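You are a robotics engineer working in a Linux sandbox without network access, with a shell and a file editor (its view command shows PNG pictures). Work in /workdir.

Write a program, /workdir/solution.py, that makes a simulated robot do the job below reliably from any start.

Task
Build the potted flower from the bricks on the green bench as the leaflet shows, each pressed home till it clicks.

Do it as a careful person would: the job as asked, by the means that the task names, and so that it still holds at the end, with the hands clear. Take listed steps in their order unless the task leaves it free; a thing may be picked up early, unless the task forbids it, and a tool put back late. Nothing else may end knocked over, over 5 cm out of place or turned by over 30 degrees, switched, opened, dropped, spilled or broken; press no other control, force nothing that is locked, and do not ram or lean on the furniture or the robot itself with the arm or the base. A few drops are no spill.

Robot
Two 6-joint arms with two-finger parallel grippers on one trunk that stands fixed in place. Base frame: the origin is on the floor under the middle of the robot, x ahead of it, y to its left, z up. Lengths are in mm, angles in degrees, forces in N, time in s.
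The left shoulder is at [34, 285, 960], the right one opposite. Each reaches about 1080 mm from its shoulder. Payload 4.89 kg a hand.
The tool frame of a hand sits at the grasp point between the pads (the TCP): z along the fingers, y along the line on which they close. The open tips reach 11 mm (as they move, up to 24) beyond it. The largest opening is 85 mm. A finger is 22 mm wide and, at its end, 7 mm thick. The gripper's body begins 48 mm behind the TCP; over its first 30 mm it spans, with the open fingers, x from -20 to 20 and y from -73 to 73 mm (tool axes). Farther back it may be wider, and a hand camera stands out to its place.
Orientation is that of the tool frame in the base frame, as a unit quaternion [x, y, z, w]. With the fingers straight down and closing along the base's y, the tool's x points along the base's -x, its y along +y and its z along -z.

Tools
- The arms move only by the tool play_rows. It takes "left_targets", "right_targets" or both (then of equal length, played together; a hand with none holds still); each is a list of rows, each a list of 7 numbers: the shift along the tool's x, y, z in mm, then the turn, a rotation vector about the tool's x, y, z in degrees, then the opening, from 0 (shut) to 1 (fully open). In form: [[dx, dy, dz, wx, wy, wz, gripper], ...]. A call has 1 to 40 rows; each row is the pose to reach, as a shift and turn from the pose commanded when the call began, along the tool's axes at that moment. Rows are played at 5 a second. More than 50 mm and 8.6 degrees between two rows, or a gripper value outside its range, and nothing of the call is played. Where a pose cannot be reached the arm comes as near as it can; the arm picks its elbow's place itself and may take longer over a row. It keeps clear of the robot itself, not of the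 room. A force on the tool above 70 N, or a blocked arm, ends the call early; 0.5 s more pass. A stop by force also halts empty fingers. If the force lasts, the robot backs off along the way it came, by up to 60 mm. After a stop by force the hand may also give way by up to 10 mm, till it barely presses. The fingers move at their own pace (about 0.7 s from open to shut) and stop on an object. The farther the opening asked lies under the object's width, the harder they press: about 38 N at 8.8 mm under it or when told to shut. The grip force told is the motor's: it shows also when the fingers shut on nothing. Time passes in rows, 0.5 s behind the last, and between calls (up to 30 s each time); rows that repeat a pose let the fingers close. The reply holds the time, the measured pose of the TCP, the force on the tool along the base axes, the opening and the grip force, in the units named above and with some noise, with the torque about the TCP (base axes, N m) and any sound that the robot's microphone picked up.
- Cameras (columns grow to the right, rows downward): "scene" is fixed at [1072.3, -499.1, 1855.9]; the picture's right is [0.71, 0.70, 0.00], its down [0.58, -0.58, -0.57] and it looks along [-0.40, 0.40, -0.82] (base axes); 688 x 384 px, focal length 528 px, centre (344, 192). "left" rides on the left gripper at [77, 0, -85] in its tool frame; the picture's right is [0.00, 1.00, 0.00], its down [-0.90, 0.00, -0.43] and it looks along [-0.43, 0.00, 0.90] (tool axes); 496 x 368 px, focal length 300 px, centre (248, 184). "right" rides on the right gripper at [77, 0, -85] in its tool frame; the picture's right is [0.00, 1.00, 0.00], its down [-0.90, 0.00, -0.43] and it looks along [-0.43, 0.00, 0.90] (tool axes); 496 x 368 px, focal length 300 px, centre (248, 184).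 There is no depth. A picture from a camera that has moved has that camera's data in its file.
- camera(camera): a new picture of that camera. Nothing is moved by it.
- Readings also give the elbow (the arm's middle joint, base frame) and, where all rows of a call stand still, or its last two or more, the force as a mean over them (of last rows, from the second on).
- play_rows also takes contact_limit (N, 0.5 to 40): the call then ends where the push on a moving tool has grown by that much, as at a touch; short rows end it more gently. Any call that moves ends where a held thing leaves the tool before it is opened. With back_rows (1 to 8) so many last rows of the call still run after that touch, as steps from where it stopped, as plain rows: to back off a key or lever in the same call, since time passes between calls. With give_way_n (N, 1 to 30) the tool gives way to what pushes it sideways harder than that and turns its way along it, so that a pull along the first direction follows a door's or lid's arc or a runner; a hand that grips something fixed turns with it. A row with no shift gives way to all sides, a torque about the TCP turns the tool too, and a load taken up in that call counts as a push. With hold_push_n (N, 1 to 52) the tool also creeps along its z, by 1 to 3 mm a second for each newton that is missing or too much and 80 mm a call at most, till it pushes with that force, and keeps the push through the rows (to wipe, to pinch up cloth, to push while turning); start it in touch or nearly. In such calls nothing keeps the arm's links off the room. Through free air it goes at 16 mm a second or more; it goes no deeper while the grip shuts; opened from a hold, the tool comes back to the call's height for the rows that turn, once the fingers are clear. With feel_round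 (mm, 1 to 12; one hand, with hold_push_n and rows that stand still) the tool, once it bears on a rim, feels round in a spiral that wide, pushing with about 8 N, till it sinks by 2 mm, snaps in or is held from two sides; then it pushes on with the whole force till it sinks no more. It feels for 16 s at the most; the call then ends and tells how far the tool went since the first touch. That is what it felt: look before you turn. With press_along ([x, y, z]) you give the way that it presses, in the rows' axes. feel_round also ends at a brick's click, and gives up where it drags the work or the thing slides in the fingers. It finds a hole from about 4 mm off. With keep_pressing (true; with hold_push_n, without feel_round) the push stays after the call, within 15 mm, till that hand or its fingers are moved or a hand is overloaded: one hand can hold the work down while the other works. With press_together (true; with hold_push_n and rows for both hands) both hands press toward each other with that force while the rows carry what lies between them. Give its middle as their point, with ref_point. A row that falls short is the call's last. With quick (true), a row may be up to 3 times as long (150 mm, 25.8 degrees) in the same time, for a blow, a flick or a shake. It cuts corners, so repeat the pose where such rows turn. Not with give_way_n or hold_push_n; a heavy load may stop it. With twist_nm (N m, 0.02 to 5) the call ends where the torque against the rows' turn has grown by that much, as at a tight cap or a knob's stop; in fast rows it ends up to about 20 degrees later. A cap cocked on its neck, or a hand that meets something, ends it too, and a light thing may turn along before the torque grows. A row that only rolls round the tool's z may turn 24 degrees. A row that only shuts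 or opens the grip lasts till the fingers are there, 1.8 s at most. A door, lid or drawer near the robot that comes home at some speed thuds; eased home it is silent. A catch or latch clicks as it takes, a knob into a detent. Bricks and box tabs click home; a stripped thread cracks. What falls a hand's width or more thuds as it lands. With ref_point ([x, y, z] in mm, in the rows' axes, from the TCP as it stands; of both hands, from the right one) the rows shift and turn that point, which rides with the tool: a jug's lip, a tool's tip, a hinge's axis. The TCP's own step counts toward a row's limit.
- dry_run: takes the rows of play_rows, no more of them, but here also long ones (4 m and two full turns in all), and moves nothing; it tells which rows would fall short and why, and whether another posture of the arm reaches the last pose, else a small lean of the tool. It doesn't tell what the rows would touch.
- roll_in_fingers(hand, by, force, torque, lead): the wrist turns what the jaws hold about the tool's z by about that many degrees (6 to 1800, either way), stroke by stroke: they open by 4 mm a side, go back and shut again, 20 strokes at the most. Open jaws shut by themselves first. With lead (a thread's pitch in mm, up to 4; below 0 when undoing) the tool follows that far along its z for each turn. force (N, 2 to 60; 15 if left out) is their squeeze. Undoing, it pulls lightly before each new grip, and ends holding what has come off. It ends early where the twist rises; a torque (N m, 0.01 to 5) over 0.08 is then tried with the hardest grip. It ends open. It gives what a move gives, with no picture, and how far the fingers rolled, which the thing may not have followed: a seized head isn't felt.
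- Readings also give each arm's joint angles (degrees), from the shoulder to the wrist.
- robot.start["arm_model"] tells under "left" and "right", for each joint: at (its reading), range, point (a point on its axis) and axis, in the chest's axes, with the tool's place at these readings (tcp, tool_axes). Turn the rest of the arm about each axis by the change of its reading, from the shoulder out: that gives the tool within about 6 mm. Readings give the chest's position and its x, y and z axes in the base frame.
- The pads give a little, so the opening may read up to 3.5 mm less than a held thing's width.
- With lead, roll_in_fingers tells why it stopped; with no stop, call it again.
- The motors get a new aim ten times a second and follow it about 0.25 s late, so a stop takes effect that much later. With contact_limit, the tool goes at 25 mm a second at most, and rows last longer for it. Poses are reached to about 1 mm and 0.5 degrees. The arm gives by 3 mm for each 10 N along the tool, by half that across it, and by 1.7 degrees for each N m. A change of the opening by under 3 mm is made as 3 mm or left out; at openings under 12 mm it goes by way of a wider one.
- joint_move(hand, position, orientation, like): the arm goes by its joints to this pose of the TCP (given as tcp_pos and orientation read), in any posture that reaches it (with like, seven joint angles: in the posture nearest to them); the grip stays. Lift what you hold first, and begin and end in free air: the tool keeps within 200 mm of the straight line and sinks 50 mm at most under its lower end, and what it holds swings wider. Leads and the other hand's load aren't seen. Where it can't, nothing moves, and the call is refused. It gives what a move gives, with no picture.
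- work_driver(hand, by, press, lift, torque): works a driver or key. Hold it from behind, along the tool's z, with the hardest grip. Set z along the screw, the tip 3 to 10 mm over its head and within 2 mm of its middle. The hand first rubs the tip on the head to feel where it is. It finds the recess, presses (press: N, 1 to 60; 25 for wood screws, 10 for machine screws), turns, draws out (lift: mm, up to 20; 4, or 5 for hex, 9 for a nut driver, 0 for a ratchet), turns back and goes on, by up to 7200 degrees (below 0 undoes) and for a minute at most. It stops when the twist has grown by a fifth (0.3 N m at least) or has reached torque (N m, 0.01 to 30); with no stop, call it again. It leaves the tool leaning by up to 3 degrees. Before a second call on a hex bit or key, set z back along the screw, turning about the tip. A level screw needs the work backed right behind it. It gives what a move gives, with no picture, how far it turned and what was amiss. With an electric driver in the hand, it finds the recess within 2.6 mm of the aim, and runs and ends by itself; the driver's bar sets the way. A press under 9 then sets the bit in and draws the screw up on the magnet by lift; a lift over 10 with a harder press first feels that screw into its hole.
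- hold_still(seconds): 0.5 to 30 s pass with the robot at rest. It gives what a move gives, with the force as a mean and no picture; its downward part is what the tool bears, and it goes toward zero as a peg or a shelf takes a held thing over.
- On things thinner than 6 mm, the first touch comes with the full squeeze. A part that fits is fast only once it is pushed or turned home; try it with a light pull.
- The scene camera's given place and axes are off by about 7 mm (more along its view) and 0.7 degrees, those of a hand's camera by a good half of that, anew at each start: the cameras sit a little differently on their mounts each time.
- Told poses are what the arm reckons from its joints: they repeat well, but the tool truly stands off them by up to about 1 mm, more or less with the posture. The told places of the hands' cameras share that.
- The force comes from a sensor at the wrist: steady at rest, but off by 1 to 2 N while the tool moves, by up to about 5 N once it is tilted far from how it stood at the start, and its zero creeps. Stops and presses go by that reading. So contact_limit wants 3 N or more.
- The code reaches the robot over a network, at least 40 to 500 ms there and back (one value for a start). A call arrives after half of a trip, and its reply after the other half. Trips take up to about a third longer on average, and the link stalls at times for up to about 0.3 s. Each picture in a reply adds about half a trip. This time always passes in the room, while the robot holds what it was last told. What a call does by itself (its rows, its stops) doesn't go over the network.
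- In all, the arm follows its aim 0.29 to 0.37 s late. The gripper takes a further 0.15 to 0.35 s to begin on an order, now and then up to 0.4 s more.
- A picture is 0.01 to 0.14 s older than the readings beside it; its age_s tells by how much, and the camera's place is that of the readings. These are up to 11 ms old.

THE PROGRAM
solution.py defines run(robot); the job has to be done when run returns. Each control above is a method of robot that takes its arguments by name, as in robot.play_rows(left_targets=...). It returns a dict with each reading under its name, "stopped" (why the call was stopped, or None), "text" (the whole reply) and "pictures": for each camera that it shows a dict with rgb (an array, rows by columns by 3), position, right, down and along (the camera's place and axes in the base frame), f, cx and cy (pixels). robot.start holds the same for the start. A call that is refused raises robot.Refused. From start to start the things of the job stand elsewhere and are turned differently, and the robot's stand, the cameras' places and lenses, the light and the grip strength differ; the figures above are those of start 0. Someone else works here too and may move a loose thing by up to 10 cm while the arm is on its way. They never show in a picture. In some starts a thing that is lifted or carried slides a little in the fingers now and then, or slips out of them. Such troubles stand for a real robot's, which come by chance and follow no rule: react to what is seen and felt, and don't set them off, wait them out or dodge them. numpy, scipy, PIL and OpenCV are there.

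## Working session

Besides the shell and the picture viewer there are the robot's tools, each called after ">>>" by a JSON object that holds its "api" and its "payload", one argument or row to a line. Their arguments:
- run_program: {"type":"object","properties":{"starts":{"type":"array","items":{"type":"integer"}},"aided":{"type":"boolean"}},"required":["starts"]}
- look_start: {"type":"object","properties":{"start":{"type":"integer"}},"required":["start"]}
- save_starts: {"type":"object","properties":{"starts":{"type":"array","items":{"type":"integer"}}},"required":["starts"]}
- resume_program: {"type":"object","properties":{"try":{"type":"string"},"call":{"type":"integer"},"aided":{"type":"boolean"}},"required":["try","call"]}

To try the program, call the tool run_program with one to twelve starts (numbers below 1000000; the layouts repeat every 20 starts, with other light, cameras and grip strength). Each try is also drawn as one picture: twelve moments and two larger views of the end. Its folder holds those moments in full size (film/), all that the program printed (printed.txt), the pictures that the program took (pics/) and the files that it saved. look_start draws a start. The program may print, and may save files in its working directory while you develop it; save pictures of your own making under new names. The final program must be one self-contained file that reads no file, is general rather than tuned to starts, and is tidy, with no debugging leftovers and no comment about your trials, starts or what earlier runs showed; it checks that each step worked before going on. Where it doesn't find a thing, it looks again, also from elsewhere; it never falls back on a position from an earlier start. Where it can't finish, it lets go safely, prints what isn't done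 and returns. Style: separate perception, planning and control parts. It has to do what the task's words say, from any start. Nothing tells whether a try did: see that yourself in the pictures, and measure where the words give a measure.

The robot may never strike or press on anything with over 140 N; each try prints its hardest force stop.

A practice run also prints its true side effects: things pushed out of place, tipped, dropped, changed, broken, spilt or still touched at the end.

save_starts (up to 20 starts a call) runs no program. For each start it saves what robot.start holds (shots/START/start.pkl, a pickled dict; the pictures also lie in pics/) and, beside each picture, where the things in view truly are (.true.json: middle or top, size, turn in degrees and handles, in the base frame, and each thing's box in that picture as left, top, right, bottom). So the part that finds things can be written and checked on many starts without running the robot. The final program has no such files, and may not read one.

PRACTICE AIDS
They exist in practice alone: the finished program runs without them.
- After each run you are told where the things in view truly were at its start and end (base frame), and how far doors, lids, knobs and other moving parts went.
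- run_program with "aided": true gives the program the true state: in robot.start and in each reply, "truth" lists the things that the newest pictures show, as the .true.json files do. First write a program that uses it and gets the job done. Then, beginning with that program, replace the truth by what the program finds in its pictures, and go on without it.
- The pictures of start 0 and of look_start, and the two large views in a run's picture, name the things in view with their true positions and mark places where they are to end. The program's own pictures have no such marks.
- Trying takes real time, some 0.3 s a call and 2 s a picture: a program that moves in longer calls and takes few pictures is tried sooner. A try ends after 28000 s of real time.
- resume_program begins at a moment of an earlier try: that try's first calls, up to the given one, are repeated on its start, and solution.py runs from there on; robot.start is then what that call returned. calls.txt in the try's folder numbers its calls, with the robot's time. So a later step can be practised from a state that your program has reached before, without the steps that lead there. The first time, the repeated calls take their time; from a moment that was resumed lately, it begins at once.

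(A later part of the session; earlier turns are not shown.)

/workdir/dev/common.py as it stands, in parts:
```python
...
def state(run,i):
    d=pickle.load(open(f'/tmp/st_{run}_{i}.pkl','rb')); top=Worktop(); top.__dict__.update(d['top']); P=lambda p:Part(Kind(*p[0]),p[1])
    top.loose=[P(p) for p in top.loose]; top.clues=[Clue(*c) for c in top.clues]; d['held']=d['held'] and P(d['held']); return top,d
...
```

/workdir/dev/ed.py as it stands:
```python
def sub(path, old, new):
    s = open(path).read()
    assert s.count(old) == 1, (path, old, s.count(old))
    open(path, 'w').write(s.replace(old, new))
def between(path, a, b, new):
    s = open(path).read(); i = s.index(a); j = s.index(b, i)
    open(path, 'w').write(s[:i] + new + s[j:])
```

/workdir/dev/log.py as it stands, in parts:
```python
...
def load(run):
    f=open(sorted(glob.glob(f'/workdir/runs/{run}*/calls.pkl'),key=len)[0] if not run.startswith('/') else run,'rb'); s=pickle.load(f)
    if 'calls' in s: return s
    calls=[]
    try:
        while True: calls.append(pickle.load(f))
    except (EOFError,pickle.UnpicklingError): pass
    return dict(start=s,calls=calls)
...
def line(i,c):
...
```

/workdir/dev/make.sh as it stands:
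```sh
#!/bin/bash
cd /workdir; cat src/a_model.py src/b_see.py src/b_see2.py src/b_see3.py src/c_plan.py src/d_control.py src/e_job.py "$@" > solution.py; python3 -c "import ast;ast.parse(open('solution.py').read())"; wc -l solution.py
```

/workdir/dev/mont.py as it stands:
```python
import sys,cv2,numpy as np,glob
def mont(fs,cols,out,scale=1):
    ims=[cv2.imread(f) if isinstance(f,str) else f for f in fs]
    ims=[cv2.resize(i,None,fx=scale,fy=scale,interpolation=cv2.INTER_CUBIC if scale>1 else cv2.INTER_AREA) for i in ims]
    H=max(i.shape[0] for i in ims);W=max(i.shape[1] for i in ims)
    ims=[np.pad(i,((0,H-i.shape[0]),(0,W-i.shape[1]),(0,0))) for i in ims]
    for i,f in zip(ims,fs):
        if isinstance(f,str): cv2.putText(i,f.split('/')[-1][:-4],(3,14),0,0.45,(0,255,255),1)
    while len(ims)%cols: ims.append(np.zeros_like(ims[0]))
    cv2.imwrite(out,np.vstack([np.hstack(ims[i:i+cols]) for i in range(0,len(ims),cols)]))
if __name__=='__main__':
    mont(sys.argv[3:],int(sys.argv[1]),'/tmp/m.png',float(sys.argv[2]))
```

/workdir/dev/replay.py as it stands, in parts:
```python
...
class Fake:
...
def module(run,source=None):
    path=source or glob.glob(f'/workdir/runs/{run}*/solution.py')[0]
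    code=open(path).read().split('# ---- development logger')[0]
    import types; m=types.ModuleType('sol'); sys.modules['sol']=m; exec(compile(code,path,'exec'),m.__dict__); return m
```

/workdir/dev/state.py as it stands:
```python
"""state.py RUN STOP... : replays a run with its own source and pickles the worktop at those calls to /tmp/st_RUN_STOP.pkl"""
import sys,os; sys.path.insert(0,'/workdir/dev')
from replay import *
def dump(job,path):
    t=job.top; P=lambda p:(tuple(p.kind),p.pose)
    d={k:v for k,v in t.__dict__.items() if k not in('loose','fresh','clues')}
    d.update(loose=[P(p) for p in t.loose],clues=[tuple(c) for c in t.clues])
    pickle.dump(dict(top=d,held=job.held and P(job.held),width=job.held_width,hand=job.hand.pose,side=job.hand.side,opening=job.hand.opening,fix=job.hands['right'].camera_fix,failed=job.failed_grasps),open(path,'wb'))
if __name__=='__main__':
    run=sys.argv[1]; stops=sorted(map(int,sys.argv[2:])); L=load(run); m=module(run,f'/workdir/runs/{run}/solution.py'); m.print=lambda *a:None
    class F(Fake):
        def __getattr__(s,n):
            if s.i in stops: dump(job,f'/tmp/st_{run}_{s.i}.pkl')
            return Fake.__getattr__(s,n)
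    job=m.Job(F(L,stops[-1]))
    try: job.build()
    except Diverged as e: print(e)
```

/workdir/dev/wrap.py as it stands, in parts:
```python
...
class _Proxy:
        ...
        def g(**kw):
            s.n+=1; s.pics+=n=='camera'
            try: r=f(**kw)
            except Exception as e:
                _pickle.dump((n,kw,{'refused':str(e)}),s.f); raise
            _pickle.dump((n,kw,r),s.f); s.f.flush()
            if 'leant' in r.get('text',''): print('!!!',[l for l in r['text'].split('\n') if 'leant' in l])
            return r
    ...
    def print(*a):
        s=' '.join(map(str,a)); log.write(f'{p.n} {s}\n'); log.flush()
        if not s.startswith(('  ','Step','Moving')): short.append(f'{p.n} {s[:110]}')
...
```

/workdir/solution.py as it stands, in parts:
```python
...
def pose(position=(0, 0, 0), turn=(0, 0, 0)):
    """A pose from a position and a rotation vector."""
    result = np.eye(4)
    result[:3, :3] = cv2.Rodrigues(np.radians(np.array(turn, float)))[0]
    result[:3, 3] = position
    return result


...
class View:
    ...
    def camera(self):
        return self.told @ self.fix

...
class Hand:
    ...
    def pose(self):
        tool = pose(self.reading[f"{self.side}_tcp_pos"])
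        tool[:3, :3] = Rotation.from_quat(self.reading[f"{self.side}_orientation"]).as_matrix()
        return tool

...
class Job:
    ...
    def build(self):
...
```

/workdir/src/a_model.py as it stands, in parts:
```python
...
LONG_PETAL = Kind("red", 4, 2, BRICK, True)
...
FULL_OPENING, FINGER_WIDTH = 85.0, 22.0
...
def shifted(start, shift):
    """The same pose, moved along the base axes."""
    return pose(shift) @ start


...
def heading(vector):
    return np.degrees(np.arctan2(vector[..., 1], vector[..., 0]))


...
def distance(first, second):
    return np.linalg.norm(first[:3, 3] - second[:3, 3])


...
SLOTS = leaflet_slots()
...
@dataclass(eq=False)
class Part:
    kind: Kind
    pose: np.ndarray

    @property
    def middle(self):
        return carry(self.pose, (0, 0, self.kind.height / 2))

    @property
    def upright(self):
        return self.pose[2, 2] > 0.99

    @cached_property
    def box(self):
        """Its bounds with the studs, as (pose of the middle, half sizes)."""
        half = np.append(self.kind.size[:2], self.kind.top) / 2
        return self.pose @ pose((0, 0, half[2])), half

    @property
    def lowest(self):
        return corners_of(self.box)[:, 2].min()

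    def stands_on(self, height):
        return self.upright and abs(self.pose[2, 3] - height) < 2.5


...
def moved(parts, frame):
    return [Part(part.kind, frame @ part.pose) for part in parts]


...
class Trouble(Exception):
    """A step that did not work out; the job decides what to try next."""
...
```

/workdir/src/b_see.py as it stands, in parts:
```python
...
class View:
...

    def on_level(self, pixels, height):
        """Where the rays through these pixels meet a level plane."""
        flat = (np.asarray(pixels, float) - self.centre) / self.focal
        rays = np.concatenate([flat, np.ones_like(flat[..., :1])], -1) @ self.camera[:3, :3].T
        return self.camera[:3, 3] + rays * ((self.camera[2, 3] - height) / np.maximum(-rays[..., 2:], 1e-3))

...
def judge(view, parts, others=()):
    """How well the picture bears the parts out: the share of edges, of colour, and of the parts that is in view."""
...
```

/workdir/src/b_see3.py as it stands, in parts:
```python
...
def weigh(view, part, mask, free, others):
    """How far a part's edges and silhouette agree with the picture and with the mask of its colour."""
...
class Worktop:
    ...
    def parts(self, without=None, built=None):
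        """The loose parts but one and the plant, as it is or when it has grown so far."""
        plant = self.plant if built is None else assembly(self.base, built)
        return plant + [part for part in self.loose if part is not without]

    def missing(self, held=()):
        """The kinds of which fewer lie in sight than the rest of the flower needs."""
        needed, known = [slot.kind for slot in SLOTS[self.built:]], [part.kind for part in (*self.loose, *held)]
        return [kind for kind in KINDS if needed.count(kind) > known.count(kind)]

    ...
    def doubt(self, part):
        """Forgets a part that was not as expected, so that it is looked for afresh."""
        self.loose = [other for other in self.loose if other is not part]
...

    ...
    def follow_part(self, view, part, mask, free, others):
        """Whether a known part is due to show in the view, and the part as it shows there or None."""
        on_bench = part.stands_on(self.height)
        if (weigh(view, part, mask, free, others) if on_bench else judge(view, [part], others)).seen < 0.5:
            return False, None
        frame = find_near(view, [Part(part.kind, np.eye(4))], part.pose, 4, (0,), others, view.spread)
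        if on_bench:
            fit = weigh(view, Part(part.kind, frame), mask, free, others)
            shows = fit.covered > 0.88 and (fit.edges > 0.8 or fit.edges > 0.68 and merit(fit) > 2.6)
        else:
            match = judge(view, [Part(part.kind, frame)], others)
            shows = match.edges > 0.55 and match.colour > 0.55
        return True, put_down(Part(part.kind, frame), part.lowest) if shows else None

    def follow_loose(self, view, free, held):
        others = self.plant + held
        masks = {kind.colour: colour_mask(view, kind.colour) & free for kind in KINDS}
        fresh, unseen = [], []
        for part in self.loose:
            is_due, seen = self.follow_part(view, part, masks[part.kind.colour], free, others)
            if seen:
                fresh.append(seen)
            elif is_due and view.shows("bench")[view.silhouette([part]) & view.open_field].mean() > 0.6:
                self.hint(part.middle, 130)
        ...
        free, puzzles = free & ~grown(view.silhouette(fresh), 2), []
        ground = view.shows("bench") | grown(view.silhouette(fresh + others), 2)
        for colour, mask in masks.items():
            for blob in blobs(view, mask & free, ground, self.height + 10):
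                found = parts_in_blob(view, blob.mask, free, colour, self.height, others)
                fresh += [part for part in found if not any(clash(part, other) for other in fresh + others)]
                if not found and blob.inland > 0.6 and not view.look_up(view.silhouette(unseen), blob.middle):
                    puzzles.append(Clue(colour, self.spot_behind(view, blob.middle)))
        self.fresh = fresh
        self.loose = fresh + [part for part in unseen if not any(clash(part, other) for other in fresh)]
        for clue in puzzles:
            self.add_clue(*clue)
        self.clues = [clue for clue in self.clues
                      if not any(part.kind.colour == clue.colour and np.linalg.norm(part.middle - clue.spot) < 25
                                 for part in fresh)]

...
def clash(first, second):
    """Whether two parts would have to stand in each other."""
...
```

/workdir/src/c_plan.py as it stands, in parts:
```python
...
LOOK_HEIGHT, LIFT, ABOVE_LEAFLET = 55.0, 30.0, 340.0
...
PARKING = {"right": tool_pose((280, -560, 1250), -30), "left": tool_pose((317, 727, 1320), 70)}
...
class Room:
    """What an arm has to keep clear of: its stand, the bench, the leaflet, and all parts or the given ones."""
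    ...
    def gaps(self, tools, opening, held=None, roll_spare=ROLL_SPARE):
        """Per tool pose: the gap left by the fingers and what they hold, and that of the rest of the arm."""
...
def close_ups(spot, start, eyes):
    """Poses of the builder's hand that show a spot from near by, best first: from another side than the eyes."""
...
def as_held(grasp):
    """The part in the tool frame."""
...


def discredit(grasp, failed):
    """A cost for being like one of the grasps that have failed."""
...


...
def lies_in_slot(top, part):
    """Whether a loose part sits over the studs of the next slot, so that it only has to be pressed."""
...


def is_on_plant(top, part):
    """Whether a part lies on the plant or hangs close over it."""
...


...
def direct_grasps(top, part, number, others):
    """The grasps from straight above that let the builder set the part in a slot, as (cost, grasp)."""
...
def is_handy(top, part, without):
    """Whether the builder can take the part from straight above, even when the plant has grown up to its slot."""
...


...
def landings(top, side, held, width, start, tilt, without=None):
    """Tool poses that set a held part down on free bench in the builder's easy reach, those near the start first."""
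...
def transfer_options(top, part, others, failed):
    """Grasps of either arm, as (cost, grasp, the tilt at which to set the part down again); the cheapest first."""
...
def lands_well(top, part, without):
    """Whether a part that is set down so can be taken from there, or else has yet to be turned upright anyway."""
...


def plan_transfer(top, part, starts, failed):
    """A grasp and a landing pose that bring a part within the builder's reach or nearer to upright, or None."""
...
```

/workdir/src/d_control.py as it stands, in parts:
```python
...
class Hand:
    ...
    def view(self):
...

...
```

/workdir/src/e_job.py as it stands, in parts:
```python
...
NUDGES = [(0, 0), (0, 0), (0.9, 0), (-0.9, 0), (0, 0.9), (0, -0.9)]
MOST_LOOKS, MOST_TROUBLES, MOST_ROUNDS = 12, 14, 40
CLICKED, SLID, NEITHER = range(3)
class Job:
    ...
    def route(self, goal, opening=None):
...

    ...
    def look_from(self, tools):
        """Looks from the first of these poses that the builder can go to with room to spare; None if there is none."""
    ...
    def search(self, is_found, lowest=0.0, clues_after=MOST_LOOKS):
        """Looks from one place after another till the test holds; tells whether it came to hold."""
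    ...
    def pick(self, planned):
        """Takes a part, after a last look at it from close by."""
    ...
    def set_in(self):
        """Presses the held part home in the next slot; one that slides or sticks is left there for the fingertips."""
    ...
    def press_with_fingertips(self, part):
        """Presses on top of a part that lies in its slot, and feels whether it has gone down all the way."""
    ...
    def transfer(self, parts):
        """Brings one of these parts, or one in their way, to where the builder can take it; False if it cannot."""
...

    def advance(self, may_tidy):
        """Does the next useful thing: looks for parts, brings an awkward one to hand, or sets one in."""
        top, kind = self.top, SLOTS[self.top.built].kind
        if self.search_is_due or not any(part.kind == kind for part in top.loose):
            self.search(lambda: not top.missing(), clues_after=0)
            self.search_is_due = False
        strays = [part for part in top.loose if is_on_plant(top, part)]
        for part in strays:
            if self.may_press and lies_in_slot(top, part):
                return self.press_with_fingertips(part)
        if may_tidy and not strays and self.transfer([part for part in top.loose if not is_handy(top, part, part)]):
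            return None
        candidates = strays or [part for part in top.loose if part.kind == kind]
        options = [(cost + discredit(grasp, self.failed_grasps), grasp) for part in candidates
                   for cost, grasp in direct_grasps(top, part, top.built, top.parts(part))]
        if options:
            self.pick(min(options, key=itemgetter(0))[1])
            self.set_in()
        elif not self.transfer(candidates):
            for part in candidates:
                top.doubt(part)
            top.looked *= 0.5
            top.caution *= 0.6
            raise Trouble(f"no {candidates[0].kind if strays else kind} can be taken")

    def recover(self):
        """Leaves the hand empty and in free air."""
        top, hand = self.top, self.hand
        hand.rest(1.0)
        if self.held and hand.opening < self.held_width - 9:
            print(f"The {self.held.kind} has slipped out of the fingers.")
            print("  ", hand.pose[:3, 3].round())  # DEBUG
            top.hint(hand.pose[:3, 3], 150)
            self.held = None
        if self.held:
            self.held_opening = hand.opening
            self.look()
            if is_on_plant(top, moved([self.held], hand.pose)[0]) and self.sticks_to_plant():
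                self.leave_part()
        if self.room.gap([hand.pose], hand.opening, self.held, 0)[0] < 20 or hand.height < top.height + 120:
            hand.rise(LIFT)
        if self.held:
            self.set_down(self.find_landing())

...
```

```bash
cd /workdir; cat > /tmp/t11.py <<'E'
import sys; sys.path.insert(0,'/workdir/dev')
from common import *
for i in (54,396,432):
    top,d=state('015_start13',i); top.bench_votes=top.bench_votes
    print(i,top.leaflet[:3,3],heading(top.leaflet[:3,0]),top.leaflet_margin,top.caution,[(str(p.kind),p.middle.round()) for p in top.loose if p.kind==LONG_PETAL])
    part=[p for p in top.loose if p.kind==LONG_PETAL and p.middle[1]>100][0]
    for name,others in (('all',top.parts(part)),('plant',top.plant),('none',[])):
        print(name,[(round(c,1),g.side,tuple(g.style),t) for c,g,t in transfer_options(top,part,others,[])][:6])
    print(plan_transfer(top,part,{**PARKING,'right':d['hand']},[]))
E
python3 /tmp/t11.py; cat dev/t_plan.py; python3 - <<'E'
import sys; sys.path.insert(0,'/workdir/dev')
from log import load
L=load('015_start13')
print([t for t in L['start']['truth'] if 'leaf' in t['name']])
print([t for t in L['calls'][4][2]['truth'] if 'leaf' in t['name']])
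E
```

```text
54 [740.   157.   739.26] 3.8000000000000007 [20.  7. 10.] 1.0 [('red 2x4 brick', array([940.,  33., 749.])), ('red 2x4 brick', array([975., 121., 749.]))]
all []
plant [(np.float64(7.4), 'right', (-45, 24, 0, 0), np.float64(-44.999954200033415)), (np.float64(10.2), 'right', (-45, 24, -16, 0), np.float64(-44.999954200033415)), (np.float64(11.6), 'right', (-45, 12, -16, 0), np.float64(-45.00006920011606))]
none [(np.float64(7.4), 'right', (-45, 24, 0, 0), np.float64(-44.999954200033415)), (np.float64(10.2), 'right', (-45, 24, -16, 0), np.float64(-44.999954200033415)), (np.float64(11.6), 'right', (-45, 12, -16, 0), np.float64(-45.00006920011606))]
None
396 [740.   157.   739.26] 3.8000000000000007 [20.  7. 10.] 0.6 []
exec(open('/workdir/dev/common.py').read())
from layouts import things
LF=json.load(open('/workdir/dev/leaf2.json'))
def world(s):
    top=Worktop();P=parts_of(things(s));top.base=[p for p in P if p.kind==BASE][0].pose;top.loose=[p for p in P if p.kind!=BASE]
    l=LF[str(s)];top.leaflet=level_pose(l[0],l[1],740,l[2]);top.leaflet_margin=8
    top.note_bench(View(pickle.load(open(f'/workdir/shots/{s}/start.pkl','rb'))['pictures']['scene']))
    return top
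if __name__=='__main__':
  for s in map(int,sys.argv[1:]) if sys.argv[1:] else range(20):
    top=world(s);t=time.time();orient_base(top);o=''
    for k in range(12):
        r=best_transfer(top,[p for p in top.loose if not is_handy(top,p,p)],PARKING,[])
        if r is None: break
        c,g,tool=r;q=moved([as_held(g)],tool)[0];p=g.part
        o+=f' [{str(p.kind)[:-6]} {p.middle[:2].round()} {c:.1f}{g.side[0]} {tuple(g.style)[:3]} -> {q.middle[:2].round()}]';top.loose.remove(p);top.loose.append(put_down(q,740))
    o+=''.join(f' [NONE {p.kind} {p.middle.round()}]' for p in top.loose if not is_handy(top,p,p))
    cs=[]
    for n,sl in enumerate(SLOTS):
        op=[x for p in top.loose if p.kind==sl.kind for x in direct_grasps(top,p,n,top.parts(p))]
        if op: c,g=min(op,key=lambda x:x[0]);top.loose.remove(g.part);cs.append(round(c))
        else: cs.append(None if any(p.kind==sl.kind for p in top.loose) else '-')
        top.built+=1
    print(s,round(time.time()-t),o,''.join(map(str,cs)),flush=True)
[]
[]Traceback (most recent call last):
  File "/tmp/t11.py", line 6, in <module>
    part=[p for p in top.loose if p.kind==LONG_PETAL and p.middle[1]>100][0]
         ~~~~~~~~~~~~~~~~~~~~~~~~~~~~~~~~~~~~~~~~~~~~~~~~~~~~~~~~~~~~~~~~^^^
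IndexError: list index out of range
```

View /workdir/runs/015_start13/film.png

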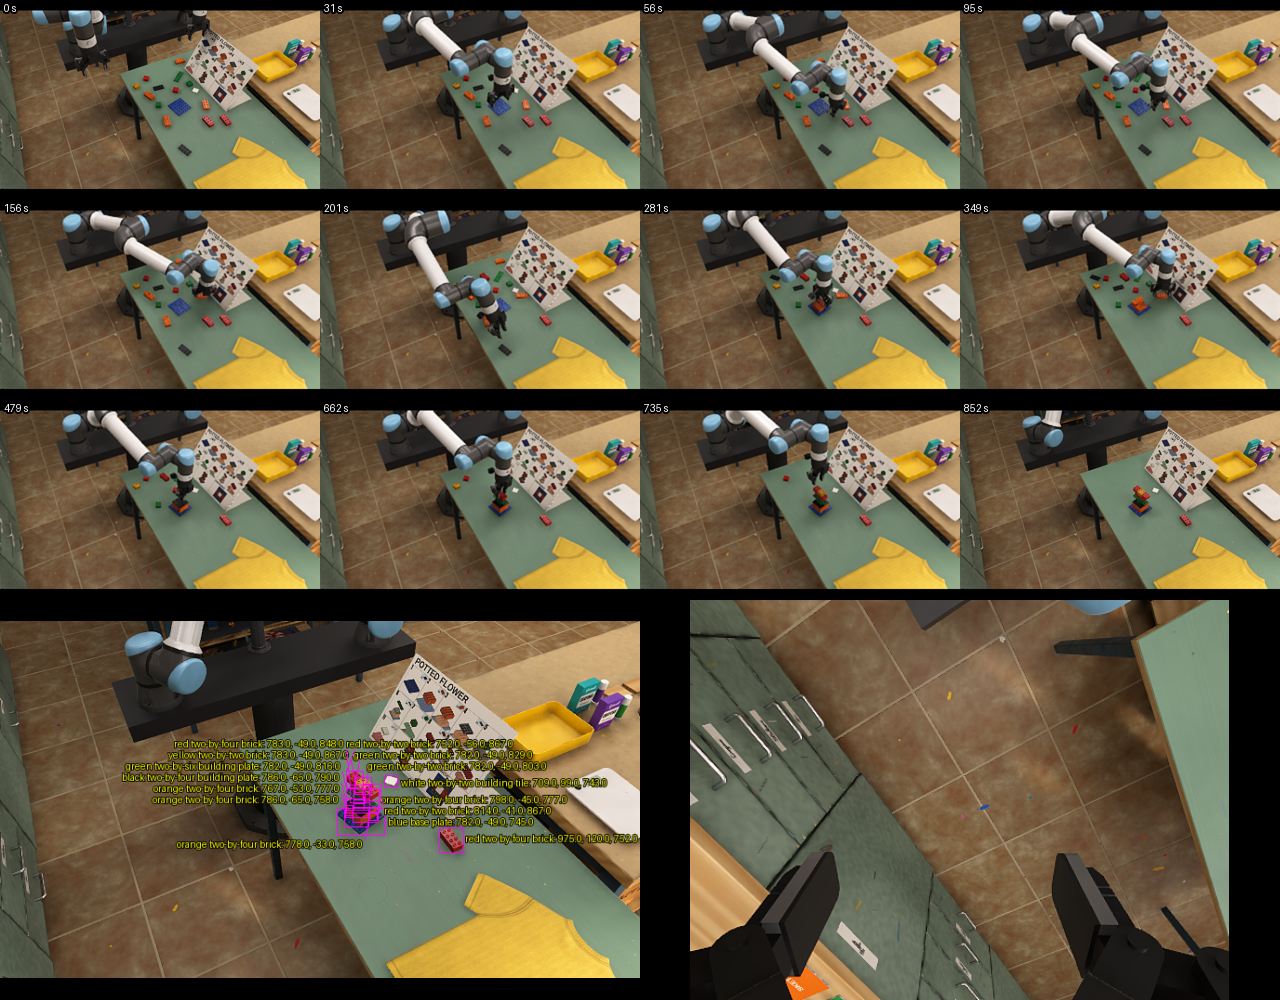

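```bash
cd /workdir; python3 dev/state.py 015_start13 100 140 >/dev/null; cat > /tmp/t11.py <<'E'
import sys; sys.path.insert(0,'/workdir/dev')
from common import *
for i in (100,140):
    top,d=state('015_start13',i)
    print(i,top.leaflet[:3,3],heading(top.leaflet[:3,0]),top.leaflet_margin,top.caution,[(str(p.kind),p.middle.round()) for p in top.loose if p.kind==LONG_PETAL],d['held'])
    part=[p for p in top.loose if p.kind==LONG_PETAL and p.middle[1]>100][0]
    for name,others in (('all',top.parts(part)),('plant',top.plant),('none',[])):
        print(name,[(round(c,1),g.side,tuple(g.style),round(t)) for c,g,t in transfer_options(top,part,others,[])][:6])
    for cost,grasp,tilt in transfer_options(top,part,top.parts(part),[]):
        room,held=Room(top,grasp.side,top.parts(part)),as_held(grasp)
        print('route',room.route(d['hand'],shifted(grasp.tool,(0,0,LOOK_HEIGHT)),FULL_OPENING) is not None, room.gaps([shifted(grasp.tool,(0,0,h)) for h in (0,30,55,80,120)],85,None,0))
        tools=list(islice(landings(top,grasp.side,held,grasp.width,grasp.tool,tilt,part),36))
        good=[t for t in tools if lands_well(top,moved([held],t)[0],part)]
        print(len(tools),len(good),[room.route(shifted(grasp.tool,(0,0,LIFT)),shifted(t,(0,0,LIFT)),grasp.width,held) is not None for t in good[:8]], [t[:3,3].round() for t in good[:4]])
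    print(plan_transfer(top,part,{**PARKING,'right':d['hand']},[]))
E
python3 /tmp/t11.py; python3 -c "
import json;print(json.load(open('/workdir/dev/leaf2.json'))['13'])"; grep -h -i leaflet shots/13/*.true.json shots/13/pics/*.true.json 2>/dev/null | head -3 | cut -c1-300
```

```text
100 [740.   157.   739.26] 3.8000000000000007 [20.  7. 10.] 1.0 [('red 2x4 brick', array([994., 133., 749.])), ('red 2x4 brick', array([526., -15., 749.]))] None
all []
plant []
none []
None
140 [740.   157.   739.26] 3.8000000000000007 [20.  7. 10.] 1.0 [('red 2x4 brick', array([994., 133., 749.])), ('red 2x4 brick', array([526., -15., 749.]))] None
all []
plant []
none []
None
[700.0, 172.0, 3.799999999999999]
```

```bash
cd /workdir; cat > dev/trace.py <<'E'
"""trace.py RUN STOP: replays with the run's source, prints loose parts that differ from the truth after each look"""
import sys,os; sys.path.insert(0,'/workdir/dev')
from replay import *
run=sys.argv[1]; stop=int(sys.argv[2]); L=load(run); m=module(run,f'/workdir/runs/{run}/solution.py'); m.print=lambda *a:None
fake=Fake(L,stop); job=m.Job(fake); old=m.Job.look; known={}
def look(self):
    v=old(self); T=L['calls'][fake.i-1][2].get('truth',[])
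    if self.hands['right'].camera_fix is not None:
      for p in self.top.fresh:
        c=[t for t in T if t['name'].startswith(p.kind.colour)]
        e=min([np.linalg.norm(np.array(t['centre'][:2])-p.middle[:2]) for t in c],default=99)
        if e>3: print(fake.i-1,self.hand.side,p.kind,p.middle.round(),round(float(m.heading(p.pose[:3,0]))),'err',round(e,1),'dist',round(np.linalg.norm(v.camera[:3,3]-p.middle)))
    return v
m.Job.look=look
try: job.build()
except (Diverged,m.Trouble) as e: print(e)
E
python3 dev/trace.py 015_start13 440
```

```text
47 right orange 2x4 brick [431. 150. 749.] 82 err 3.2 dist 580
49 right white 2x2 tile [712. 103. 742.] 38 err 5.2 dist 448
49 right red 2x4 brick [942.  35. 749.] 5 err 3.3 dist 541
51 right white 2x2 tile [706. 103. 742.] 37 err 4.9 dist 449
95 right red 2x2 brick [662.  -4. 749.] 48 err 6.7 dist 422
95 right red 2x4 brick [1000.  137.  749.] -4 err 30.4 dist 778
99 right red 2x2 brick [661.  -4. 749.] 48 err 5.5 dist 427
99 right red 2x4 brick [994. 133. 749.] -3 err 22.9 dist 774
99 right white 2x2 tile [714. 105. 742.] 35 err 7.4 dist 536
338 right white 2x2 tile [709. 103. 742.] 37 err 3.5 dist 318
398 right white 2x2 tile [706. 103. 742.] 37 err 4.8 dist 449
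401 right white 2x2 tile [706. 103. 742.] 37 err 4.9 dist 449
404 right white 2x2 tile [706. 103. 742.] 37 err 4.9 dist 450
407 right white 2x2 tile [706. 103. 742.] 37 err 5.0 dist 449
410 right white 2x2 tile [706. 103. 742.] 37 err 4.8 dist 449
413 right white 2x2 tile [706. 103. 742.] 37 err 4.9 dist 449
419 right white 2x2 tile [706. 103. 742.] 37 err 4.7 dist 449
422 right white 2x2 tile [706. 102. 742.] 37 err 4.7 dist 448
425 right white 2x2 tile [705. 104. 742.] 37 err 6.1 dist 489
428 right white 2x2 tile [706. 103. 742.] 37 err 5.2 dist 449
431 right white 2x2 tile [706. 103. 742.] 37 err 4.9 dist 450
the red 2x4 brick of step 10 could not be set in
```

```bash
cd /workdir; cat > /tmp/e.py <<'E'
import sys; sys.path.insert(0,'/workdir/dev')
from ed import *
sub('src/a_model.py','''class Part:
    kind: Kind
    pose: np.ndarray
''','''class Part:
    """`blur` tells how coarse the picture was in which it was found, in mm for each pixel."""

    kind: Kind
    pose: np.ndarray
    blur: float = 1.0
''')
sub('src/b_see.py','''    def on_level(self, pixels, height):
''','''    def blur_at(self, point):
        """How many millimetres of a level top one pixel spans there; one at the least."""
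        sight = self.camera[:3, 3] - point
        return max(1.0, sight @ sight / max(sight[2], 1.0) / self.focal)

    def on_level(self, pixels, height):
''')
p='src/b_see3.py'
sub(p,'''        on_bench = part.stands_on(self.height)
        if (weigh(view, part, mask, free, others) if on_bench else judge(view, [part], others)).seen < 0.5:
            return False, None
''','''        on_bench = part.stands_on(self.height)
        if (view.blur_at(part.middle) > 2 * part.blur + 2
                or (weigh(view, part, mask, free, others) if on_bench else judge(view, [part], others)).seen < 0.5):
            return False, None
''')
sub(p,'''    def follow_loose(self, view, free, held):
''','''    def sharpest(self, view, part):
        """The part as it was just seen, unless that agrees with what a sharper picture has told."""
        blur = view.blur_at(part.middle)
        return next((old for old in self.loose if old.kind == part.kind and 1.5 * old.blur < blur
                     and distance(old.pose, part.pose) < 4 * blur), Part(part.kind, part.pose, blur))

    def follow_loose(self, view, free, held):
''')
sub(p,'''        self.fresh = fresh
        self.loose = fresh + [part for part in unseen if not any(clash(part, other) for other in fresh)]
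''','''        self.fresh = fresh = list(dict.fromkeys(self.sharpest(view, part) for part in fresh))
        self.loose = fresh + [part for part in unseen if not any(clash(part, other) for other in fresh)]
''')
p='src/e_job.py'
between(p,'''    def advance(self, may_tidy):''','''    def recover(self):''','''    def tidy(self):
        """Deals with a part that lies awkwardly, while the plant is not yet in the way; False if there is none."""
        awkward = [part for part in self.top.loose if not is_handy(self.top, part, part)]
        if self.transfer(awkward):
            return True
        for part in awkward:
            if part.blur > SHARP_ENOUGH:
                part.blur = SHARP_ENOUGH
                self.look_from(close_ups(part.middle, self.hand.pose, []))
                return True
        return False

    def fetch(self, candidates):
        """Sets one of these parts in the next slot or, if none can be taken for that, brings one to hand."""
        top = self.top
        options = [(cost + discredit(grasp, self.failed_grasps), grasp) for part in candidates
                   for cost, grasp in direct_grasps(top, part, top.built, top.parts(part))]
        if options:
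            self.pick(min(options, key=itemgetter(0))[1])
            self.set_in()
        elif not self.transfer(candidates):
            for part in candidates:
                top.doubt(part)
            top.looked *= 0.5
            top.caution *= 0.6
            raise Trouble(f"no {(candidates or [SLOTS[top.built]])[0].kind} can be taken")

    def advance(self, may_tidy):
        """Does the next useful thing; whatever lies loose on the plant comes first."""
        top, kind = self.top, SLOTS[self.top.built].kind
        if self.search_is_due or not any(part.kind == kind for part in top.loose):
            self.search(lambda: not top.missing(), clues_after=0)
            self.search_is_due = False
        strays = [part for part in top.loose if is_on_plant(top, part)]
        unpressed = [part for part in strays if self.may_press and lies_in_slot(top, part)]
        if unpressed:
            self.press_with_fingertips(unpressed[0])
        elif strays or not (may_tidy and self.tidy()):
            self.fetch(strays or [part for part in top.loose if part.kind == kind])

''')
sub(p,'''MOST_LOOKS, MOST_TROUBLES''','''SHARP_ENOUGH = 1.4
MOST_LOOKS, MOST_TROUBLES''')
E
python3 /tmp/e.py; python3 - <<'E'
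import sys; sys.path.insert(0,'/workdir/dev')
from log import load
for run in ('015_start6',):
    L=load(run)
    c=[c for c in L['calls'] if c[0]=='camera']
    for t in c[-1][2]['truth']: print(t)
E
cat runs/015_start6/log.txt | tail -50
```

```text
{'name': 'blue base plate', 'centre': [716.0, -85.0, 745.0], 'size': [96.0, 96.0, 11.0], 'yaw': -169.0, 'tilt': 0, 'foot_top_z': [740.0, 751.0]}
{'name': 'orange two-by-four brick', 'centre': [700.0, -88.0, 777.0], 'size': [64.0, 32.0, 23.0], 'yaw': -79.0, 'tilt': 0, 'foot_top_z': [766.0, 789.0]}
{'name': 'orange two-by-four brick', 'centre': [719.0, -100.0, 758.0], 'size': [64.0, 32.0, 23.0], 'yaw': -169.0, 'tilt': 0, 'foot_top_z': [746.0, 770.0]}
{'name': 'orange two-by-four brick', 'centre': [731.0, -82.0, 777.0], 'size': [64.0, 32.0, 23.0], 'yaw': -79.0, 'tilt': 0, 'foot_top_z': [766.0, 789.0]}
{'name': 'orange two-by-four brick', 'centre': [713.0, -69.0, 758.0], 'size': [64.0, 32.0, 23.0], 'yaw': -169.0, 'tilt': 0, 'foot_top_z': [746.0, 770.0]}
{'name': 'black two-by-four building plate', 'centre': [719.0, -100.0, 790.0], 'size': [64.0, 32.0, 11.0], 'yaw': -169.0, 'tilt': 0, 'foot_top_z': [785.0, 795.0]}
{'name': 'black two-by-four building plate', 'centre': [713.0, -69.0, 790.0], 'size': [64.0, 32.0, 11.0], 'yaw': -169.0, 'tilt': 0, 'foot_top_z': [785.0, 795.0]}
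{'name': 'green two-by-two brick', 'centre': [716.0, -85.0, 803.0], 'size': [32.0, 32.0, 23.0], 'yaw': -80.0, 'tilt': 1, 'foot_top_z': [791.0, 815.0]}
{'name': 'green two-by-six building plate', 'centre': [716.0, -85.0, 816.0], 'size': [96.0, 32.0, 11.0], 'yaw': 10.0, 'tilt': 1, 'foot_top_z': [810.0, 822.0]}
{'name': 'green two-by-two brick', 'centre': [716.0, -85.0, 829.0], 'size': [32.0, 32.0, 23.0], 'yaw': -80.0, 'tilt': 1, 'foot_top_z': [817.0, 841.0]}
{'name': 'red two-by-four brick', 'centre': [717.0, -84.0, 886.0], 'size': [64.0, 32.0, 23.0], 'yaw': -170.0, 'tilt': 1, 'foot_top_z': [874.0, 899.0]}
{'name': 'yellow two-by-two brick', 'centre': [717.0, -84.0, 867.0], 'size': [32.0, 32.0, 23.0], 'yaw': 100.0, 'tilt': 1, 'foot_top_z': [855.0, 879.0]}
{'name': 'red two-by-two brick', 'centre': [748.0, -79.0, 867.0], 'size': [32.0, 32.0, 23.0], 'yaw': 100.0, 'tilt': 1, 'foot_top_z': [855.0, 879.0]}
{'name': 'red two-by-two brick', 'centre': [685.0, -90.0, 868.0], 'size': [32.0, 32.0, 23.0], 'yaw': 10.0, 'tilt': 1, 'foot_top_z': [856.0, 880.0]}
{'name': 'red two-by-four brick', 'centre': [717.0, -85.0, 848.0], 'size': [64.0, 32.0, 23.0], 'yaw': 10.0, 'tilt': 1, 'foot_top_z': [836.0, 860.0]}
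{'name': 'white two-by-two building tile', 'centre': [718.0, -84.0, 897.0], 'size': [32.0, 32.0, 6.0], 'yaw': 10.0, 'tilt': 1, 'foot_top_z': [894.0, 901.0]}
220    end -2.7 [-2.9]
223    confirm True [0.88 0.94 1.   0.87] -0.6
223 Step 4: the black 2x4 plate is pressed home.
239    first 3.6
244    end -1.3 [-1.5]
247    confirm True [0.84 1.   1.   0.9 ] -0.5
247 Step 4: the black 2x4 plate is pressed home.
260    first 4.0
264    end 0.6 [0.5]
267    confirm True [0.93 1.   1.   0.91] 0.5
267 Step 5: the green 2x2 brick is pressed home.
282    first 3.1
286    end 0.2 [0.1]
289    confirm True [0.94 0.92 1.   0.94] 0.6
289 Step 6: the green 2x6 plate is pressed home.
302    first 3.0
306    end 0.9 [0.4]
309    confirm True [0.86 1.   1.   0.92] 0.6
309 Step 7: the green 2x2 brick is pressed home.
322    first 4.6
326    end 4.6 []
330    end 3.9 []
333    stick [0.83 0.41 0.83]
344    fingertips 0.1 [0.]
347    confirm True [0.96 0.8  1.   0.95] 0.6
347 Step 8: the red 2x4 brick is pressed home.
360    first 3.1
364    end 0.1 [-0.]
367    confirm True [0.98 0.62 1.   0.98] 0.4
367 Step 9: the yellow 2x2 brick is pressed home.
380    first 2.7
383    end 0.8 [0.7]
386    confirm True [0.97 1.   1.   0.97] 0.3
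386 Step 9: the red 2x2 brick is pressed home.
399    first 1.3
402    end -0.7 [-0.8]
405    confirm True [0.96 1.   1.   0.93] -0.4
405 Step 9: the red 2x2 brick is pressed home.
418    first 3.8
423    end 0.5 [0.3]
426    confirm True [0.9  1.   1.   0.93] 0.8
426 Step 10: the red 2x4 brick is pressed home.
426 Moving the white 2x2 tile to where it is easier to take.
426    1.0 right (-15, 0, 0, 0) [810. -79. 742.] [-0. -0.  1.] [874. -93. 766.] [-218.  -15.]
458    first 5.4
462    end 4.9 []
466    end 1.0 [0.8]
469    confirm True [1. 1. 1. 0.] 1.5
469 Step 11: the white 2x2 tile is pressed home.
469 The potted flower is built.
```

```bash
cd /workdir; python3 - <<'E'
import sys; sys.path.insert(0,'/workdir/dev')
from log import load,line
import glob
for run in sorted(glob.glob('runs/01[245]_*')):
    L=load(run[5:]); out=[]
    for i,c in enumerate(L['calls']):
        if c[0]=='camera':
            T=c[2]['truth']; b=[t for t in T if 'base' in t['name']]
            if b:
                on=[t for t in T if abs(t['centre'][0]-b[0]['centre'][0])<45 and abs(t['centre'][1]-b[0]['centre'][1])<45]
                s=''.join(str(min(9,t['tilt'])) for t in sorted(on,key=lambda t:t['centre'][2]))
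                out.append((i,s))
    if '015_start6' in run: print(out[-32:])
    print(run,out[-1])
E
python3 dev/log.py 015_start6 255 267
```

```text
runs/012_start0 (382, '0000000001111111')
runs/012_start1 (500, '0000000000111011')
runs/012_start13 (402, '00000000010000')
runs/012_start19 (452, '001')
runs/012_start2 (491, '0000000001100001')
runs/012_start5 (491, '0000000000011100')
runs/014_start13 (329, '000')
runs/014_start19 (724, '0000000000111111')
runs/014_start31 (618, '0000000000000000')
runs/014_start7 (1004, '00000000016766')
runs/015_start13 (434, '00000000010001')
runs/015_start3 (450, '0000000000000000')
runs/015_start4 (84, '0')
[(254, '00000001'), (266, '00000000'), (268, '00000000'), (276, '000000000'), (288, '000000000'), (290, '000000000'), (296, '0000000000'), (308, '0000000000'), (310, '0000000000'), (316, '00000000000'), (330, '00000000000'), (332, '00000000000'), (336, '00000000000'), (346, '00000000000'), (348, '00000000000'), (354, '000000000001'), (366, '000000000001'), (368, '000000000001'), (374, '0000000000010'), (385, '0000000000010'), (387, '0000000000010'), (393, '00000000000100'), (404, '00000000011111'), (406, '00000000011111'), (412, '000000000111110'), (425, '000000000111110'), (428, '000000000111110'), (437, '000000000111110'), (441, '000000000111110'), (443, '000000000111110'), (452, '0000000001111100'), (468, '0000000111111111')]
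runs/015_start6 (468, '0000000111111111')
runs/015_start7 (462, '0000000000111111')
runs/015_start8 (618, '0000000000000000')
255 t560 play r n3 g0  p[713.9 -85.1 850.4] (9, 0) F[0.3 0.9 0.3] w31.6  
256 t563 play r n10 g0 {'contact_limit': 5.0} p[713.6 -84.5 826. ] (10, 0) F[1.1 0.6 0.5] w31.6  
257 t564 play r n3 g0  p[713.6 -84.4 826.1] (10, 0) F[0.2 1.2 0.2] w31.6  
258 t566 play r n3 g0  p[714.2 -85.2 826.2] (9, 0) F[0.4 0.6 0.3] w31.6  
259 t567 play r n4 g0 {'contact_limit': 4} p[714.1 -85.2 824.4] (9, 0) F[-0.2  0.4 -0.3] w31.6  stopped in row 3 (right hand): the force on the tool changed by as muc
260 t569 play r n6 g0 {'hold_push_n': 8} p[714.5 -84.8 823.8] (9, 0) F[-1.2 -0.7  7. ] w31.6  
261 t572 play r n6 g0 {'hold_push_n': 14} p[714.6 -84.8 820.9] (9, 0) F[-3.2 -0.8 13. ] w31.6 click 
262 t574 play r n6 g0 {'hold_push_n': 21} p[714.7 -84.8 820.9] (9, 0) F[-2.9  0.2 20.7] w31.6  
263 t576 play r n6 g0 {'hold_push_n': 1} p[714.4 -85.3 821. ] (9, 0) F[0.6 0.4 1.2] w31.6  
264 t578 play r n3 g44  p[714.4 -85.2 821. ] (9, 0) F[0.7 0.3 0.9] w44.3  
265 t580 play r n6 g44  p[713.9 -85.4 875.3] (10, 0) F[-0.1  0.8  0.9] w44.3  
266 camera right
```

```bash
cd /workdir; grep -h -E "end .*\[[^]]* +[-0-9]+\.[0-9 ]* [ -]*[0-9]" runs/01[245]*/log.txt | head; python3 - <<'E'
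import sys; sys.path.insert(0,'/workdir/dev')
from log import load,line
import glob,collections,numpy as np
C=collections.Counter(); lat=[]
for run in sorted(glob.glob('runs/01[245]_*')):
    L=load(run[5:]); row=[]
    for i,c in enumerate(L['calls']):
        h=c[2].get('heard')
        if h: C[(str(h),c[1].get('hold_push_n'))]+=1
        if c[1].get('hold_push_n')==1 and L['calls'][i-1][1].get('hold_push_n'):
            f=np.array(L['calls'][i-1][2]['right_contact_force']); row.append(round(np.hypot(*f[:2])))
    print(run,row)
print(C)
E
python3 dev/log.py 015_start6 453 468
```

```text
596    end -1.1 [ 2.8 -1.5]
runs/012_start0 [7, 7, 9, 6, 7, 6, 5, 6, 6, 5, 5, 4, 3, 1, 6, 2]
runs/012_start1 [5, 5, 9, 6, 7, 8, 4, 2, 8, 2, 8, 4, 9, 3, 3, 2, 5, 3, 2, 4, 2]
runs/012_start13 [8, 7, 7, 7, 6, 1, 10, 6, 6, 5, 5, 4, 3, 2]
runs/012_start19 []
runs/012_start2 [8, 6, 5, 10, 8, 8, 6, 5, 4, 6, 2, 1, 4, 3, 1, 4, 3]
runs/012_start5 [9, 7, 6, 7, 5, 6, 5, 6, 6, 4, 9, 5, 5, 2, 3, 2, 4, 3]
runs/014_start13 [9, 7, 11, 9, 8, 10, 9, 7, 11, 7, 7, 8]
runs/014_start19 [10, 7, 10, 10, 9, 8, 8, 9, 1, 12, 11, 9, 9, 11, 5, 4, 9, 9, 3, 8, 7, 3, 7, 7, 3, 3, 3, 4]
runs/014_start31 [10, 7, 9, 9, 9, 7, 9, 9, 7, 6, 4, 6, 4, 4, 5, 8, 9, 6, 4, 3, 9, 6, 5, 9, 8, 6, 6, 6, 5]
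runs/014_start7 [8, 6, 11, 10, 9, 8, 8, 10, 6, 11, 8, 9, 8, 11, 6, 6, 10, 9, 5, 8, 7, 8]
runs/015_start13 [5, 7, 6, 4, 7, 1, 8, 8, 3, 6, 5, 5, 4, 2, 4, 3]
runs/015_start3 [5, 7, 6, 6, 6, 5, 5, 3, 2, 5, 6, 6, 6, 4, 5, 1, 4, 2]
runs/015_start4 []
runs/015_start6 [7, 4, 6, 7, 5, 6, 4, 3, 5, 4, 5, 2, 2, 4, 4, 1, 6, 3, 2]
runs/015_start7 [6, 6, 8, 6, 9, 6, 5, 5, 5, 5, 5, 2, 3, 3, 4, 0, 8, 4, 2, 2, 3]
runs/015_start8 [7, 5, 8, 5, 5, 5, 6, 8, 8, 6, 8, 5, 5, 5, 6, 8, 8, 6, 5, 6, 5, 9, 3, 6, 6, 7, 5, 6, 6, 6, 1, 5, 4]
Counter({('click', 14): 65, ('click', 30): 61, ('click', 21): 39, ('click', 8): 21, ('click', None): 6, ('pop, pop', 30): 2, ('click', 1): 2, ('pop', 21): 2, ('thud', None): 1})
453 t972 play r n3 g0  p[716.2 -83.4 947.7] (10, -1) F[0.5 0.9 0.6] w31.6  
454 t975 play r n10 g0 {'contact_limit': 5.0} p[716.5 -83.  922.8] (10, 0) F[0.3 0.4 0.8] w31.6  
455 t977 play r n3 g0  p[715.6 -83.7 923.2] (10, 0) F[0.1 1.4 0.6] w31.6  
456 t978 play r n3 g0  p[717.  -83.6 922.9] (10, 0) F[0.1 1.  0.1] w31.6  
457 t980 play r n4 g0 {'contact_limit': 4} p[716.6 -83.8 922.6] (10, 0) F[-0.3  0.8  0.8] w31.6  stopped in row 3 (right hand): the force on the tool changed by as muc
458 t982 play r n6 g0 {'hold_push_n': 8} p[716.8 -83.8 922.6] (10, 0) F[-0.6  0.3  6.6] w31.6  
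459 t984 play r n6 g0 {'hold_push_n': 14} p[716.9 -83.7 922.5] (10, 0) F[-1.4 -0.2 14.1] w31.6  
460 t986 play r n6 g0 {'hold_push_n': 21} p[717.4 -83.6 922.3] (10, 0) F[-2.3 -2.6 21.2] w31.6  
461 t988 play r n6 g0 {'hold_push_n': 1} p[716.8 -83.4 922.1] (10, 0) F[0.4 0.4 1.9] w31.6  
462 t991 play r n6 g0 {'hold_push_n': 8} p[716.8 -83.3 922.1] (10, 0) F[-0.4  0.1  8.1] w31.6  
463 t993 play r n6 g0 {'hold_push_n': 14} p[716.8 -83.3 918. ] (10, 0) F[-2.6 -0.8 12.3] w31.6 click 
464 t995 play r n6 g0 {'hold_push_n': 21} p[717.  -83.4 917.7] (10, -1) F[-2.4  0.2 20.3] w31.6  
465 t997 play r n6 g0 {'hold_push_n': 1} p[716.7 -83.7 918.2] (10, 0) F[-0.2  0.9  1. ] w31.6  
466 t999 play r n3 g44  p[716.8 -83.8 918.1] (10, 0) F[0.1 0.  0.7] w43.5  
467 t1001 play r n6 g44  p[716.2 -83.5 972. ] (10, 0) F[ 0.2  0.9 -0.5] w43.5  
```

```bash
cd /workdir; python3 - <<'E'
import sys; sys.path.insert(0,'/workdir/dev')
from log import load,line
import glob,collections,numpy as np
rows=[]
for run in sorted(glob.glob('runs/0[01]*_*')):
    try: L=load(run[5:])
    except Exception: continue
    for i,c in enumerate(L['calls']):
        h=str(c[2].get('heard'))
        if 'pop' in h or ('click' in h and not c[1].get('hold_push_n')) or 'thud' in h:
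            print(run,line(i,c)); 
            if 'pop' in h and len(rows)%2==0: print([l for l in c[2]['text'].split('\n') if 'pop' in l])
        if c[1].get('hold_push_n')==1 and L['calls'][i-1][1].get('hold_push_n') and run>='runs/012':
            r=L['calls'][i-1][2]; f=np.array(r['right_contact_force'])-np.array(c[2]['right_contact_force']); p=np.array(r['right_tcp_pos'])
            o=p[:2]-(60,-420); d=np.linalg.norm(o); o/=d
            rows.append((d,p[2],f[2],f[:2]@o,f[:2]@(-o[1],o[0])))
a=np.array(rows); a=a[a[:,2]>10]
for lo in range(450,950,100):
    for z0,z1 in ((0,830),(830,1000)):
        s=a[(a[:,0]>lo)&(a[:,0]<lo+100)&(a[:,1]>z0)&(a[:,1]<z1)]
        if len(s): print(lo,z0,len(s),np.round((s[:,3:]/s[:,2:3]).mean(0),2).tolist(),np.round((s[:,3:]/s[:,2:3]).std(0),2).tolist())
E
```

```text
runs/011_start0 78 t225 play r n3 g0  p[ 467.7 -114.6  764.3] (41, 0) F[-0.1  0.3  0.1] w63.7 pop 
['heard: pop']
runs/011_start0 272 t711 play r n6 g0  p[287.8  15.8 797.1] (33, 0) F[ 5.6  1.4 18.8] w65.3 click 
runs/012_start19 133 t335 play r n15 g0 {'contact_limit': 5.0} p[524.9 119.5 814.5] (-101, 0) F[-0.4  0.2  0.3] w25.2 click stopped in row 3 (right hand): the force on the tool changed by as muc
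runs/013_start13 374 t720 play r n13 g0  p[ 664.4 -207.   811.1] (-68, 0) F[-0.5  7.4 22.3] w63.6 click 
runs/013_start13 429 t828 play r n5 g0  p[ 680.9 -239.9  830.5] (-69, 0) F[-0.6  0.8 -0.8] w63.6 thud, thud 
runs/013_start31 199 t385 play r n3 g0  p[ 542.8 -425.3  812.9] (-52, 0) F[-1.6  0.1  3.5] w0.0 click stopped in row 3 (right hand): the force on the tool passed its limit 
runs/013_start31 448 t872 play r n8 g0  p[ 544.  -495.5  806.8] (-76, 0) F[ 6.8  5.9 31.9] w63.7 click 
runs/014_start19 503 t1092 play r n13 g0 {'contact_limit': 5.0} p[730.3 111.8 902.2] (-3, 0) F[0.3 0.3 1.9] w0.0 click stopped in row 13 (right hand): the force on the tool changed by as mu
runs/014_start19 507 t1100 play r n6 g0 {'hold_push_n': 30} p[733.1 112.1 901. ] (-3, -1) F[ 3.8 -1.7 30.4] w0.0 pop, pop 
['heard: pop, pop']
runs/014_start19 564 t1243 play r n10 g0  p[ 627.5   68.5 1019.3] (-248, 0) F[0.2 0.8 1.1] w12.4 thud stopped in row 6 (right hand): the held thing left the tool; the comma
runs/014_start31 504 t931 play r n12 g0 {'contact_limit': 5.0} p[ 531.8 -451.9  902.5] (37, 0) F[-0.1  0.   1.5] w0.0 click stopped in row 12 (right hand): the force on the tool changed by as mu
runs/014_start31 533 t982 play r n13 g0 {'contact_limit': 5.0} p[ 571.9 -424.2  902.2] (37, 0) F[0.1 0.  1.9] w0.0 click stopped in row 13 (right hand): the force on the tool changed by as mu
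runs/014_start31 536 t988 play r n6 g0 {'hold_push_n': 21} p[ 572.8 -423.3  901.4] (37, 0) F[-0.1  2.5 21.1] w0.0 pop 
['heard: pop']
runs/014_start31 559 t1040 play r n4 g0 {'contact_limit': 4} p[ 548.3 -441.1  908.8] (37, 0) F[-0.8 -0.1  0.8] w31.6 click stopped in row 4 (right hand): the force on the tool changed by as muc
runs/014_start7 478 t993 play r n13 g0 {'contact_limit': 5.0} p[561.9 -99.4 904. ] (0, 0) F[ 0.  -0.7 -0.4] w0.0 click stopped in row 13 (right hand): the force on the tool changed by as mu
runs/014_start7 518 t1075 play r n6 g0 {'hold_push_n': 21} p[610.3 -98.9 900.4] (0, -1) F[ 1.7 -0.7 21.5] w0.0 pop 
['heard: pop']
runs/014_start7 519 t1077 play r n6 g0 {'hold_push_n': 30} p[611.4 -98.8 900.1] (0, -1) F[ 3.7 -0.8 29.4] w0.0 pop, pop 
['heard: pop, pop']
450 0 44 [-0.2, 0.02] [0.05, 0.03]
450 830 23 [-0.19, 0.04] [0.08, 0.04]
550 0 36 [-0.21, 0.04] [0.05, 0.02]
550 830 32 [-0.17, 0.03] [0.11, 0.03]
650 0 38 [-0.21, 0.03] [0.05, 0.04]
650 830 38 [-0.2, 0.03] [0.08, 0.05]
750 0 52 [-0.23, 0.02] [0.05, 0.03]
750 830 35 [-0.18, 0.02] [0.07, 0.02]
850 0 4 [-0.16, 0.03] [0.07, 0.01]
850 830 1 [0.08, -0.15] [0.0, 0.0]
```

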